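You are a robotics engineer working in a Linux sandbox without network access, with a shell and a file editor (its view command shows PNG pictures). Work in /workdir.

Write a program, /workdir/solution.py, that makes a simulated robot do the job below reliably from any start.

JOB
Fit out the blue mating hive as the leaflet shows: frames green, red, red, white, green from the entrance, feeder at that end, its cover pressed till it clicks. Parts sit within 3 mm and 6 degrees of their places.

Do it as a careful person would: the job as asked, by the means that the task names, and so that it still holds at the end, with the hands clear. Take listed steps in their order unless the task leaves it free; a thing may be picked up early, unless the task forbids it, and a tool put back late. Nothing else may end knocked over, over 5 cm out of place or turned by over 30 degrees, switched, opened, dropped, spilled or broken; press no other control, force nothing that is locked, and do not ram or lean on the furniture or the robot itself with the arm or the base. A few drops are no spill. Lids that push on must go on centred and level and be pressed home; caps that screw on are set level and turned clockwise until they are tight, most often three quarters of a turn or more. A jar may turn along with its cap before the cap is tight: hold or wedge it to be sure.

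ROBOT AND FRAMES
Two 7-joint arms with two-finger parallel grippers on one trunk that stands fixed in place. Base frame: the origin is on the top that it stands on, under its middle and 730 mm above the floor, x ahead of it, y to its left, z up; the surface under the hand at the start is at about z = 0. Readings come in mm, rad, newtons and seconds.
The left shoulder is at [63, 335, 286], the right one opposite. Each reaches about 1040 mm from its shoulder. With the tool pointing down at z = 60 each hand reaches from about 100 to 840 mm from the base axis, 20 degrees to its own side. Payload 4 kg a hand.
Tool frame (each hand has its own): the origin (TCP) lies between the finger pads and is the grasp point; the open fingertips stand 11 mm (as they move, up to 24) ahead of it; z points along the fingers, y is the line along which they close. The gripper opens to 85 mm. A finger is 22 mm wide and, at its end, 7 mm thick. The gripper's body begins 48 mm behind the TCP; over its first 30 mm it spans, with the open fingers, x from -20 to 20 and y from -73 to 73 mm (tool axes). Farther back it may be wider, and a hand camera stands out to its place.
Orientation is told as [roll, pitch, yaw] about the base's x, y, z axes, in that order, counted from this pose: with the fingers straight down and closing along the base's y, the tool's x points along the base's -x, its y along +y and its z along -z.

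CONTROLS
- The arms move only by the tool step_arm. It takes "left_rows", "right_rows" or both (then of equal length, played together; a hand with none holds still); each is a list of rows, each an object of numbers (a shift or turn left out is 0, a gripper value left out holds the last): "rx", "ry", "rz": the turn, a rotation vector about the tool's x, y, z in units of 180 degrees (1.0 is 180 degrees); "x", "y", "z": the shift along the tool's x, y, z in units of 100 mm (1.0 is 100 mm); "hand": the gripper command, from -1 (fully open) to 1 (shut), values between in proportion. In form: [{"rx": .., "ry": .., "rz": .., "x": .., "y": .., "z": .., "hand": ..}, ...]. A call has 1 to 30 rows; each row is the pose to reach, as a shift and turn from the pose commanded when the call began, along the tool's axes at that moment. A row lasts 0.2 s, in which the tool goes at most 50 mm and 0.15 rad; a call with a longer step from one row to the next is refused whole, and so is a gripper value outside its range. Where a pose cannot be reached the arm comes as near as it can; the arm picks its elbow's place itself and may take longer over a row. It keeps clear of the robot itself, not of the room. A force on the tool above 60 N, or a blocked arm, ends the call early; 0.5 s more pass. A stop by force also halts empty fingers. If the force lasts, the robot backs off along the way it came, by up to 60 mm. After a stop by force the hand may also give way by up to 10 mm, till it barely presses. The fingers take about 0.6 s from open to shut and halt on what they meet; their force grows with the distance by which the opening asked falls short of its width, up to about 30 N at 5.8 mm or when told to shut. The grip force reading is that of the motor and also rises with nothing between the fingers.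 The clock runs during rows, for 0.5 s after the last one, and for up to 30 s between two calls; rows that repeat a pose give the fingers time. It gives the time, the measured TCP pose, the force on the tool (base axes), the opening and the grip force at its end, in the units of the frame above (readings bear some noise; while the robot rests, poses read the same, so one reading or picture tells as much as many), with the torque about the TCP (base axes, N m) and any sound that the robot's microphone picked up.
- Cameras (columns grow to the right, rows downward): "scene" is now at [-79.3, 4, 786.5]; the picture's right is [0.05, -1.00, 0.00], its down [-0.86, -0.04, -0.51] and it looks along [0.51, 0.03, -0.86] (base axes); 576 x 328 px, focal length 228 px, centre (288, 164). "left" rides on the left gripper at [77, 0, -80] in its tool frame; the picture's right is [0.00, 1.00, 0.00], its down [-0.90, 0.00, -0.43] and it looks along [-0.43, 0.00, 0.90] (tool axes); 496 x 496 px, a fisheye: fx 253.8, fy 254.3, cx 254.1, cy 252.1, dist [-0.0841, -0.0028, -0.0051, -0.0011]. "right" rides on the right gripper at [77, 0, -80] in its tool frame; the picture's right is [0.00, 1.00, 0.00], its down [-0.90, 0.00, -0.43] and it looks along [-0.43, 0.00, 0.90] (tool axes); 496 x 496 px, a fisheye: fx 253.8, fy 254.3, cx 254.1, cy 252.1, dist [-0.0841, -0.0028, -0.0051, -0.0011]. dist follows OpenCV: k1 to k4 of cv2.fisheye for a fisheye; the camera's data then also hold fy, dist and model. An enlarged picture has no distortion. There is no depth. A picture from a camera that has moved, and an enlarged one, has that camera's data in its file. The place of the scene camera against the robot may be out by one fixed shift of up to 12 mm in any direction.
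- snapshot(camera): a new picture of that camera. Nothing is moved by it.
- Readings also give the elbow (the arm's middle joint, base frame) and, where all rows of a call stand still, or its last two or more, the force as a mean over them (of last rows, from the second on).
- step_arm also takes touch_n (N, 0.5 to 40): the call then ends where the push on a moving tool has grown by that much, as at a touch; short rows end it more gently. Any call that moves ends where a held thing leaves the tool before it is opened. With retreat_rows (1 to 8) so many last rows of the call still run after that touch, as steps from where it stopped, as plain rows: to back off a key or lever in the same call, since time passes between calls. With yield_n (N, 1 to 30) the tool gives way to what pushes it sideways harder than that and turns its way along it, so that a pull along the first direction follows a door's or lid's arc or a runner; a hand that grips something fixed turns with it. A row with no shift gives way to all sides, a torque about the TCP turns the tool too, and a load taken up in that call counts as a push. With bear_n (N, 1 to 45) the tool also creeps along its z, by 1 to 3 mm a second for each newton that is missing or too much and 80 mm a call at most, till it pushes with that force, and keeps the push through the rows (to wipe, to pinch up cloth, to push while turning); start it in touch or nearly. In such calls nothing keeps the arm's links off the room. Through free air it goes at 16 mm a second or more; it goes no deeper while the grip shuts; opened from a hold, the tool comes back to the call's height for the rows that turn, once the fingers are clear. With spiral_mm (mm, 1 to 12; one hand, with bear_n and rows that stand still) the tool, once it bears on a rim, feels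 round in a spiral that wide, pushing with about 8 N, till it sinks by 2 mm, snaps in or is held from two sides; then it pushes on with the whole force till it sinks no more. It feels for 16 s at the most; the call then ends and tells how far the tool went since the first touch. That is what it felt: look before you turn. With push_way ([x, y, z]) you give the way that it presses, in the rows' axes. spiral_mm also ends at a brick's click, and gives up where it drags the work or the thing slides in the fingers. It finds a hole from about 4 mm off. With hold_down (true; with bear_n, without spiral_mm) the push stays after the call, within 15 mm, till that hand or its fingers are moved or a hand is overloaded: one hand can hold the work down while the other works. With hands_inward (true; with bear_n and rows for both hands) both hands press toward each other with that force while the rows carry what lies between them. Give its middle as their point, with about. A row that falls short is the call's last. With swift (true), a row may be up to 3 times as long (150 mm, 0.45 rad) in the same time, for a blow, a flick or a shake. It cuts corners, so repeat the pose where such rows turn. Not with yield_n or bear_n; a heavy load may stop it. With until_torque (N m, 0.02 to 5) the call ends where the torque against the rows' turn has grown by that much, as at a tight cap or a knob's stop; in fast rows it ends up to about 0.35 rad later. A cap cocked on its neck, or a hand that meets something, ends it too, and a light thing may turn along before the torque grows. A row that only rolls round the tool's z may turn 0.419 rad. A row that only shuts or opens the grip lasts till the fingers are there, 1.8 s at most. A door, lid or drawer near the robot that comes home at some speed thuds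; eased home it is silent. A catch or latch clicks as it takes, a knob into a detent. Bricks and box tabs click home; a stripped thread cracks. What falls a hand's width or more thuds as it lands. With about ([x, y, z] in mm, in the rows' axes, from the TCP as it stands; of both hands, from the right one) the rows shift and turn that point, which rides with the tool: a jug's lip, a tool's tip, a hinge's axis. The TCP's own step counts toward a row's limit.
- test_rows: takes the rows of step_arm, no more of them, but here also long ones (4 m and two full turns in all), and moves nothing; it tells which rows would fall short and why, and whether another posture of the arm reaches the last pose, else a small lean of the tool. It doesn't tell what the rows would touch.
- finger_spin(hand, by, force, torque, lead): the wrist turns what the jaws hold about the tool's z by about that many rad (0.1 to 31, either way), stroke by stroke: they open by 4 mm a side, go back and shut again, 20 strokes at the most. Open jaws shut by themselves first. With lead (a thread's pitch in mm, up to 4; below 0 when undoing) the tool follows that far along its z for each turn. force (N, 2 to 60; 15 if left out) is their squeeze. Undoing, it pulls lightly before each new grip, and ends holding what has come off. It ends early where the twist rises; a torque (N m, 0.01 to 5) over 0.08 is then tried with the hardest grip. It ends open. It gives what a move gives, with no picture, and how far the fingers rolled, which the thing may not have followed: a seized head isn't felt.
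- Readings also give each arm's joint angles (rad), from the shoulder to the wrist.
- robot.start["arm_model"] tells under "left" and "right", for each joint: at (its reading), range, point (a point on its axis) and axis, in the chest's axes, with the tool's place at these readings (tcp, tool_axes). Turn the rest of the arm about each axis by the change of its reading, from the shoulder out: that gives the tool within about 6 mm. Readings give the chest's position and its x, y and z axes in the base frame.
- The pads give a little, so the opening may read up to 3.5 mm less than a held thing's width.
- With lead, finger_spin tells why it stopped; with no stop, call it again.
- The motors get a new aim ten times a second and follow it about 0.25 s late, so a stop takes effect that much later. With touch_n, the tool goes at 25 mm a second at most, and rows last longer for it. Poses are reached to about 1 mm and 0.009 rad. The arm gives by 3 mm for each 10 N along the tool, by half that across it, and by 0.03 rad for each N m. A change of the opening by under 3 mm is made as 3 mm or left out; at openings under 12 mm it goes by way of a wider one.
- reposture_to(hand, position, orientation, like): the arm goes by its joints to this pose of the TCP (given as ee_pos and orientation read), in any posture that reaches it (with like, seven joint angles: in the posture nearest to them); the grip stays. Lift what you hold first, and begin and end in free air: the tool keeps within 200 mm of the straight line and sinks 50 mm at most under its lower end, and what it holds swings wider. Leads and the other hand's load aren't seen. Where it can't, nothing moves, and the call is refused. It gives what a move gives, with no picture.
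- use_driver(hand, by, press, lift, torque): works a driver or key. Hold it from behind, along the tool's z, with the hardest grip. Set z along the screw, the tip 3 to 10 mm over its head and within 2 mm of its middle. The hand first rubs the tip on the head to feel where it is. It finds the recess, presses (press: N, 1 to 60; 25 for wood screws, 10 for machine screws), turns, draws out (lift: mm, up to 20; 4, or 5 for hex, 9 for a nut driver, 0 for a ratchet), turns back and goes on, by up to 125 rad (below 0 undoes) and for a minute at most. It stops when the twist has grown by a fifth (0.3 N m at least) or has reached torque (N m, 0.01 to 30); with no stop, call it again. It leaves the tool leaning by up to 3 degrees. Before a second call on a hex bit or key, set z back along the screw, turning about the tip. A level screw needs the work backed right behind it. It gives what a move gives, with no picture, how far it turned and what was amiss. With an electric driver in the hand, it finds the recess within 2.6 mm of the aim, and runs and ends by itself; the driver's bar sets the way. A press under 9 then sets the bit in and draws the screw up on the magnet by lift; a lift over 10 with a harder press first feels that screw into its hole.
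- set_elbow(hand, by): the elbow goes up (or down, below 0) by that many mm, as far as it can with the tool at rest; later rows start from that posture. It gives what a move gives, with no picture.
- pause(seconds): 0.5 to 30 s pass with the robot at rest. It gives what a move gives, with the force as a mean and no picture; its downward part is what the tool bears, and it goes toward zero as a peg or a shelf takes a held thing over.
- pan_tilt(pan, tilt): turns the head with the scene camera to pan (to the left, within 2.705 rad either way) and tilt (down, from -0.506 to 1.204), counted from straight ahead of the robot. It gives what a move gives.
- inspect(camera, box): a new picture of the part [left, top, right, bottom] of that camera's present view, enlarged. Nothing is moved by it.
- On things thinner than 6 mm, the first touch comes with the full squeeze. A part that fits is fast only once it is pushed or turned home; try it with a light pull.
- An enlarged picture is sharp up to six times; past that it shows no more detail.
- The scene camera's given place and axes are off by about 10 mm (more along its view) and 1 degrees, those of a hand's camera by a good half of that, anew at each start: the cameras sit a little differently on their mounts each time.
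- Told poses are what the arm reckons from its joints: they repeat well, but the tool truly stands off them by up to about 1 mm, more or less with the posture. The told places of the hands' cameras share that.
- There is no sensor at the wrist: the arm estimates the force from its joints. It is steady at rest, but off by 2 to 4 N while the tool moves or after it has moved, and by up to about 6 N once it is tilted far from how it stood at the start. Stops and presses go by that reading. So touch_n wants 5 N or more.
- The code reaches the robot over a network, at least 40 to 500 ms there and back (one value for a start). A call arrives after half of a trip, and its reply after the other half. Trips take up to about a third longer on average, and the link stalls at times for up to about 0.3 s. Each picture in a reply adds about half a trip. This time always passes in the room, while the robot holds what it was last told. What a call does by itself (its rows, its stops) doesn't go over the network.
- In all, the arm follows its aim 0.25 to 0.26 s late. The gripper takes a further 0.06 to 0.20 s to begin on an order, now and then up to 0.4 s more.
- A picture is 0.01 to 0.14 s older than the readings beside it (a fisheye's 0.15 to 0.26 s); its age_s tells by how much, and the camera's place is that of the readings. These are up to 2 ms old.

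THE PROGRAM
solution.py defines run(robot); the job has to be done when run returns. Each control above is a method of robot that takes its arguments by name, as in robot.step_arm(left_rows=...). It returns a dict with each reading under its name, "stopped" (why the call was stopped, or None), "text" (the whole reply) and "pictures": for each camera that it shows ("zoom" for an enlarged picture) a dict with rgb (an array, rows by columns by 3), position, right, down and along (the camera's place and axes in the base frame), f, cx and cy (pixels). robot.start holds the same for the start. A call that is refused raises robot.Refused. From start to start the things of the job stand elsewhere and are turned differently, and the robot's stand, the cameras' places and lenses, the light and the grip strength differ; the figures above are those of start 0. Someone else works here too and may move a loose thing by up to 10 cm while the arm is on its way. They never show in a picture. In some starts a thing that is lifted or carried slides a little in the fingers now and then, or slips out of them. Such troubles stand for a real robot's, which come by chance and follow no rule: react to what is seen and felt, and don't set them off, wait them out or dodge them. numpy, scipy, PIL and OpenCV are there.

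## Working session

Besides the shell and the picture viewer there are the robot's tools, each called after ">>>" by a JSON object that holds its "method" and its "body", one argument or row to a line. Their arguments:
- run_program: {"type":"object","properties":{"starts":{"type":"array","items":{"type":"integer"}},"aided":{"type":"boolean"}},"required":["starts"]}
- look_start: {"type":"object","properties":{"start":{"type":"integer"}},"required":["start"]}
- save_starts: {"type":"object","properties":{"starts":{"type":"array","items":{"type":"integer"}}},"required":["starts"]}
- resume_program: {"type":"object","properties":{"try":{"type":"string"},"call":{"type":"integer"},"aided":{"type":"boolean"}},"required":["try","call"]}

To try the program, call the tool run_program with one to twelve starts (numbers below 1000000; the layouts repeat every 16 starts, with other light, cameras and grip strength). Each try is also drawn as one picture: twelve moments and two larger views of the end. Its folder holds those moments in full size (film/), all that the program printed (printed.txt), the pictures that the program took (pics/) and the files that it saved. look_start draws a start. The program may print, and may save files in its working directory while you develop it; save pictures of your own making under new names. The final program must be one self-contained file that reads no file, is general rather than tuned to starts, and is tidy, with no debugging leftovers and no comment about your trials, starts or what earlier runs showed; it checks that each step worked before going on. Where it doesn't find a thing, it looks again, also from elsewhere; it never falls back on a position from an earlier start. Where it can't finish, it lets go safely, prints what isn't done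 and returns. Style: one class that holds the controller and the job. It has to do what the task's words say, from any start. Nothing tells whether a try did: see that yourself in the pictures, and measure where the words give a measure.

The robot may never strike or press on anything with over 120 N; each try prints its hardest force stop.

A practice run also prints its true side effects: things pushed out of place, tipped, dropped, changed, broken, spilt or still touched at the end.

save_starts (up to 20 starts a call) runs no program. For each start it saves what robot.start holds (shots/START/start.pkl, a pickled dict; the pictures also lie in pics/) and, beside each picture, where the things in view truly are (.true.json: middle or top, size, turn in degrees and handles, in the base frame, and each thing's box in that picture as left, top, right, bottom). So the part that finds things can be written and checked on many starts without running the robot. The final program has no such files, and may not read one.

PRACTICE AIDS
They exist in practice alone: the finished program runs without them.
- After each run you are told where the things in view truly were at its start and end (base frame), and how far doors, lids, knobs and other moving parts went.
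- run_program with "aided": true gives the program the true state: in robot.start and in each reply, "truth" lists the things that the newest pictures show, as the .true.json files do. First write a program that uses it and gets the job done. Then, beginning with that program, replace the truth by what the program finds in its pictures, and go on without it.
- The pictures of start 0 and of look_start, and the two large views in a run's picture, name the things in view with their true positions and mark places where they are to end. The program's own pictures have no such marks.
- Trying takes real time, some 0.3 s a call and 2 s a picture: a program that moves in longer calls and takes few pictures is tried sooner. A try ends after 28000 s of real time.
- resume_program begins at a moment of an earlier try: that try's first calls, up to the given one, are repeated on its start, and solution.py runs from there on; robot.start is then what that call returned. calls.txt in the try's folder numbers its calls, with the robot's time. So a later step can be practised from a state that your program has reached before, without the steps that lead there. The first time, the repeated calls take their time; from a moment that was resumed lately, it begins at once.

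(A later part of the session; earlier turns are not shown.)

View /workdir/tmp/chkA.png

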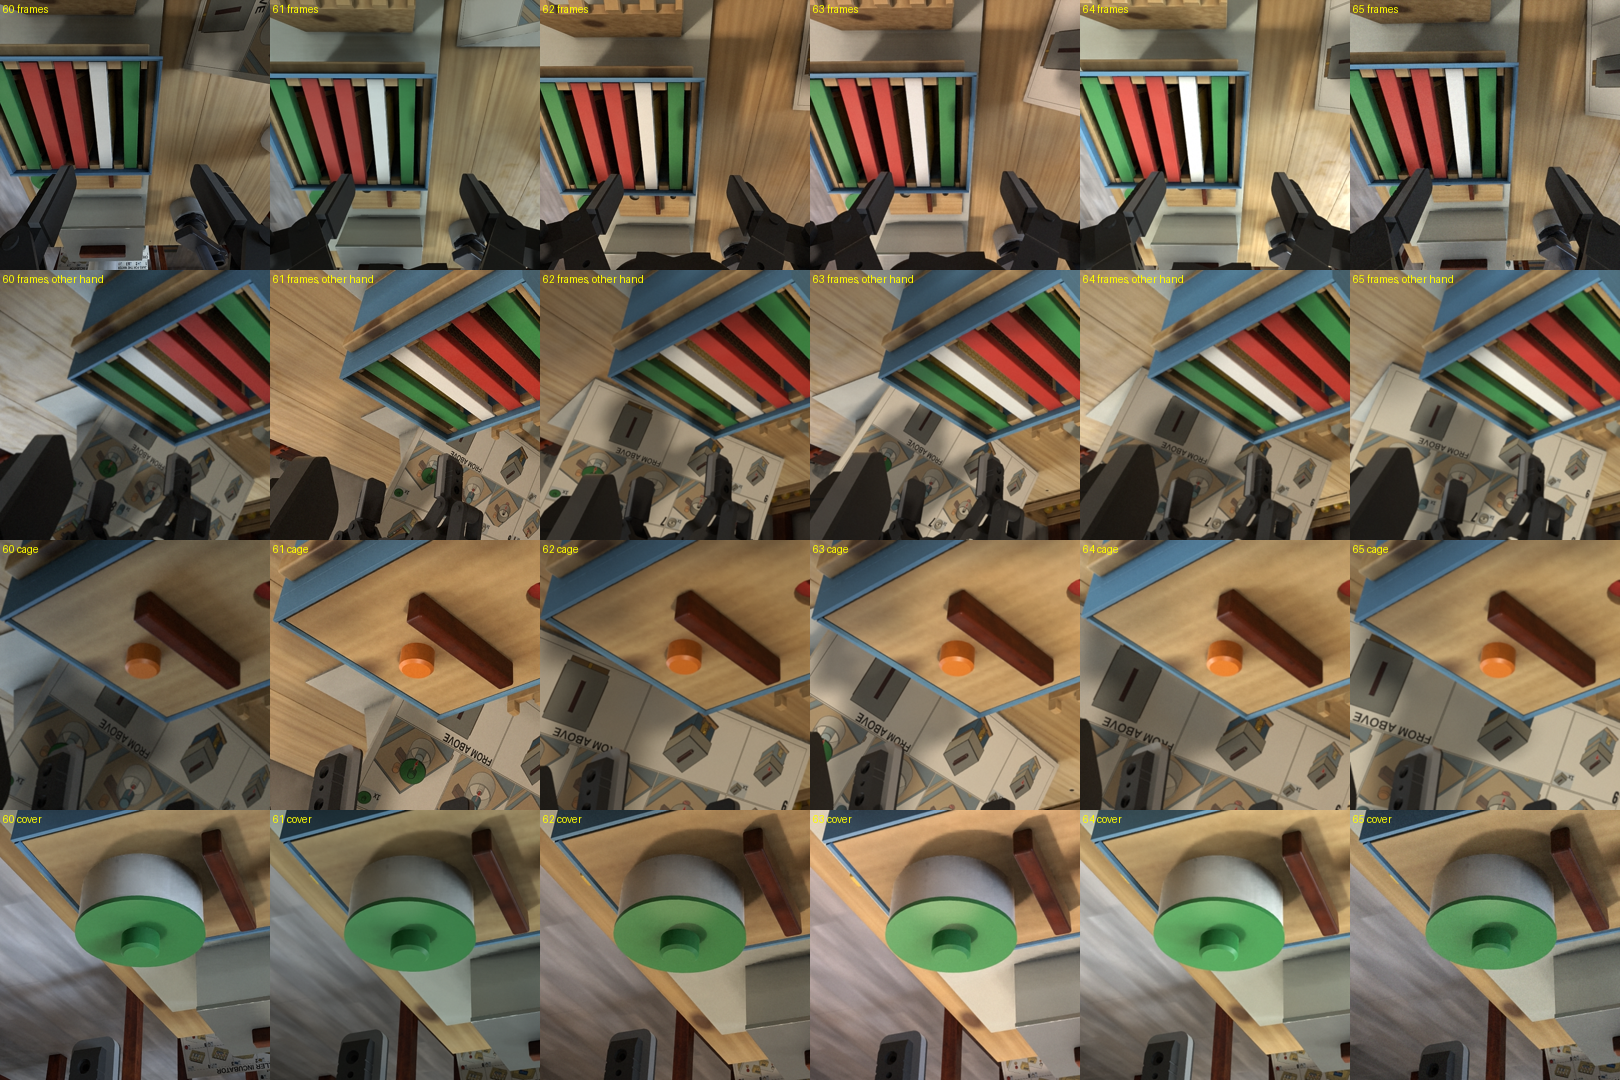

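View /workdir/tmp/chkB.png

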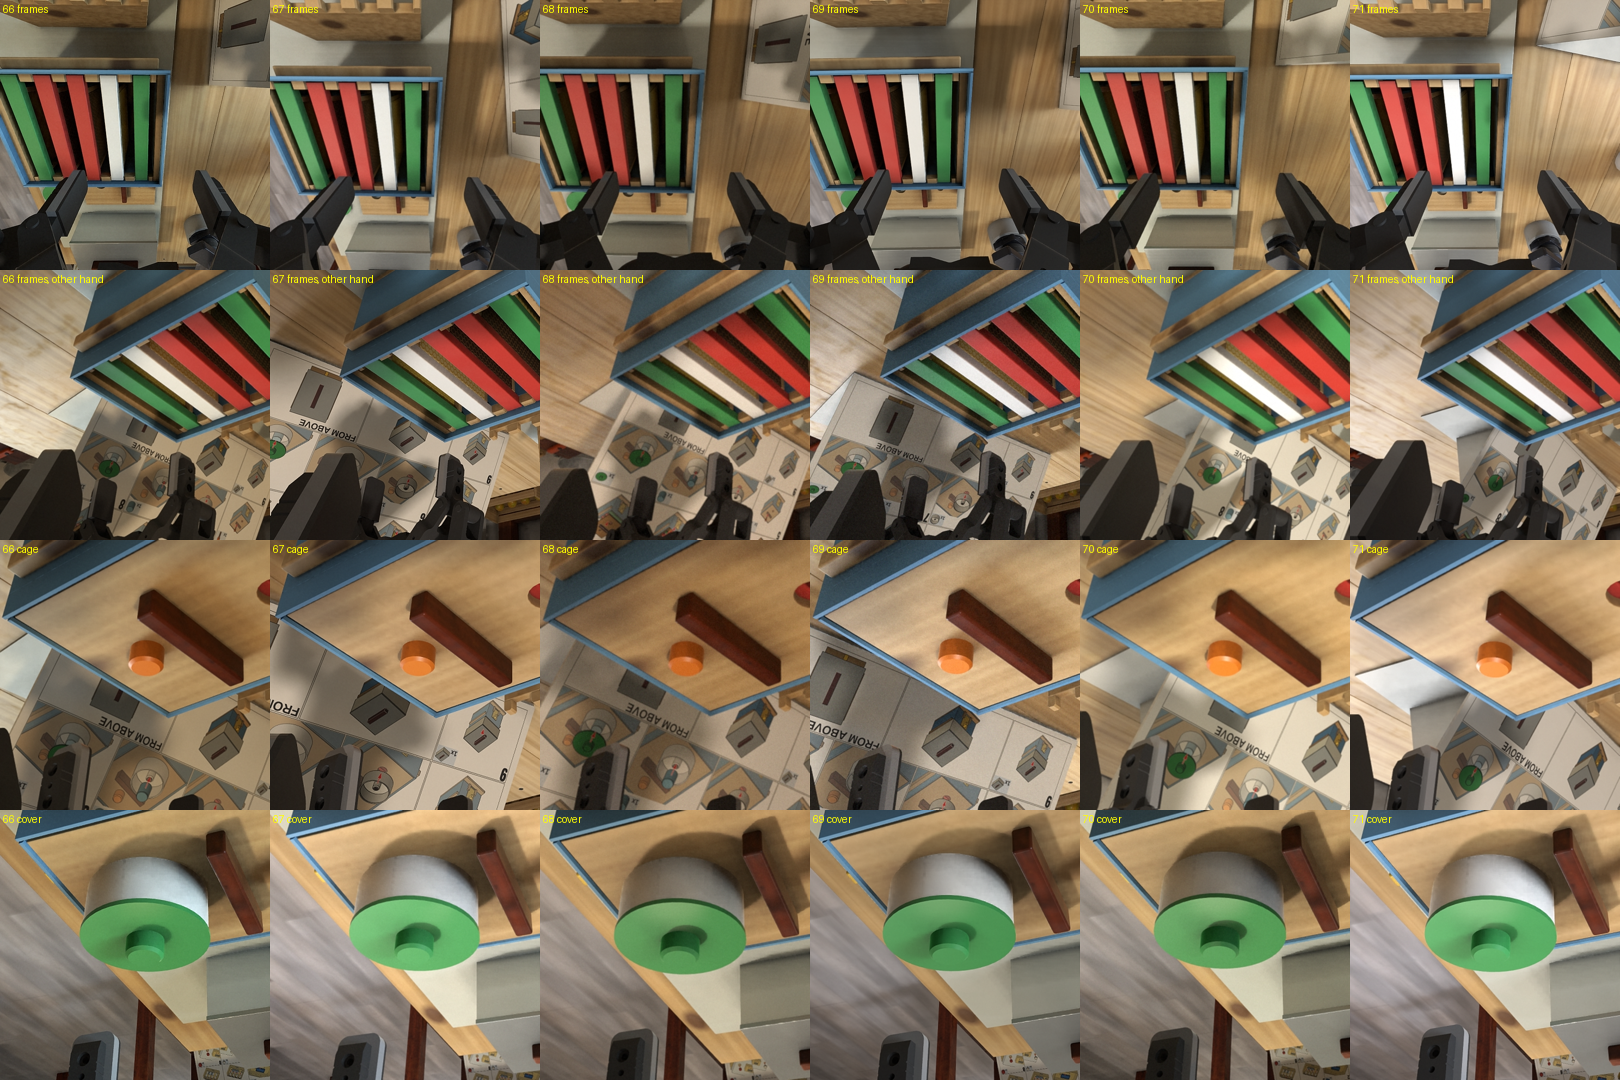

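```bash
cd /workdir && md5sum solution.py runs/032_start*/solution.py | awk '{print $1}' | sort | uniq -c && cat runs/032_start*/printed.txt | sort | uniq -c
```

```text
     13 4aa121724db5584ca8bb66bdf34f17de
     12 The hive is fitted out.
```

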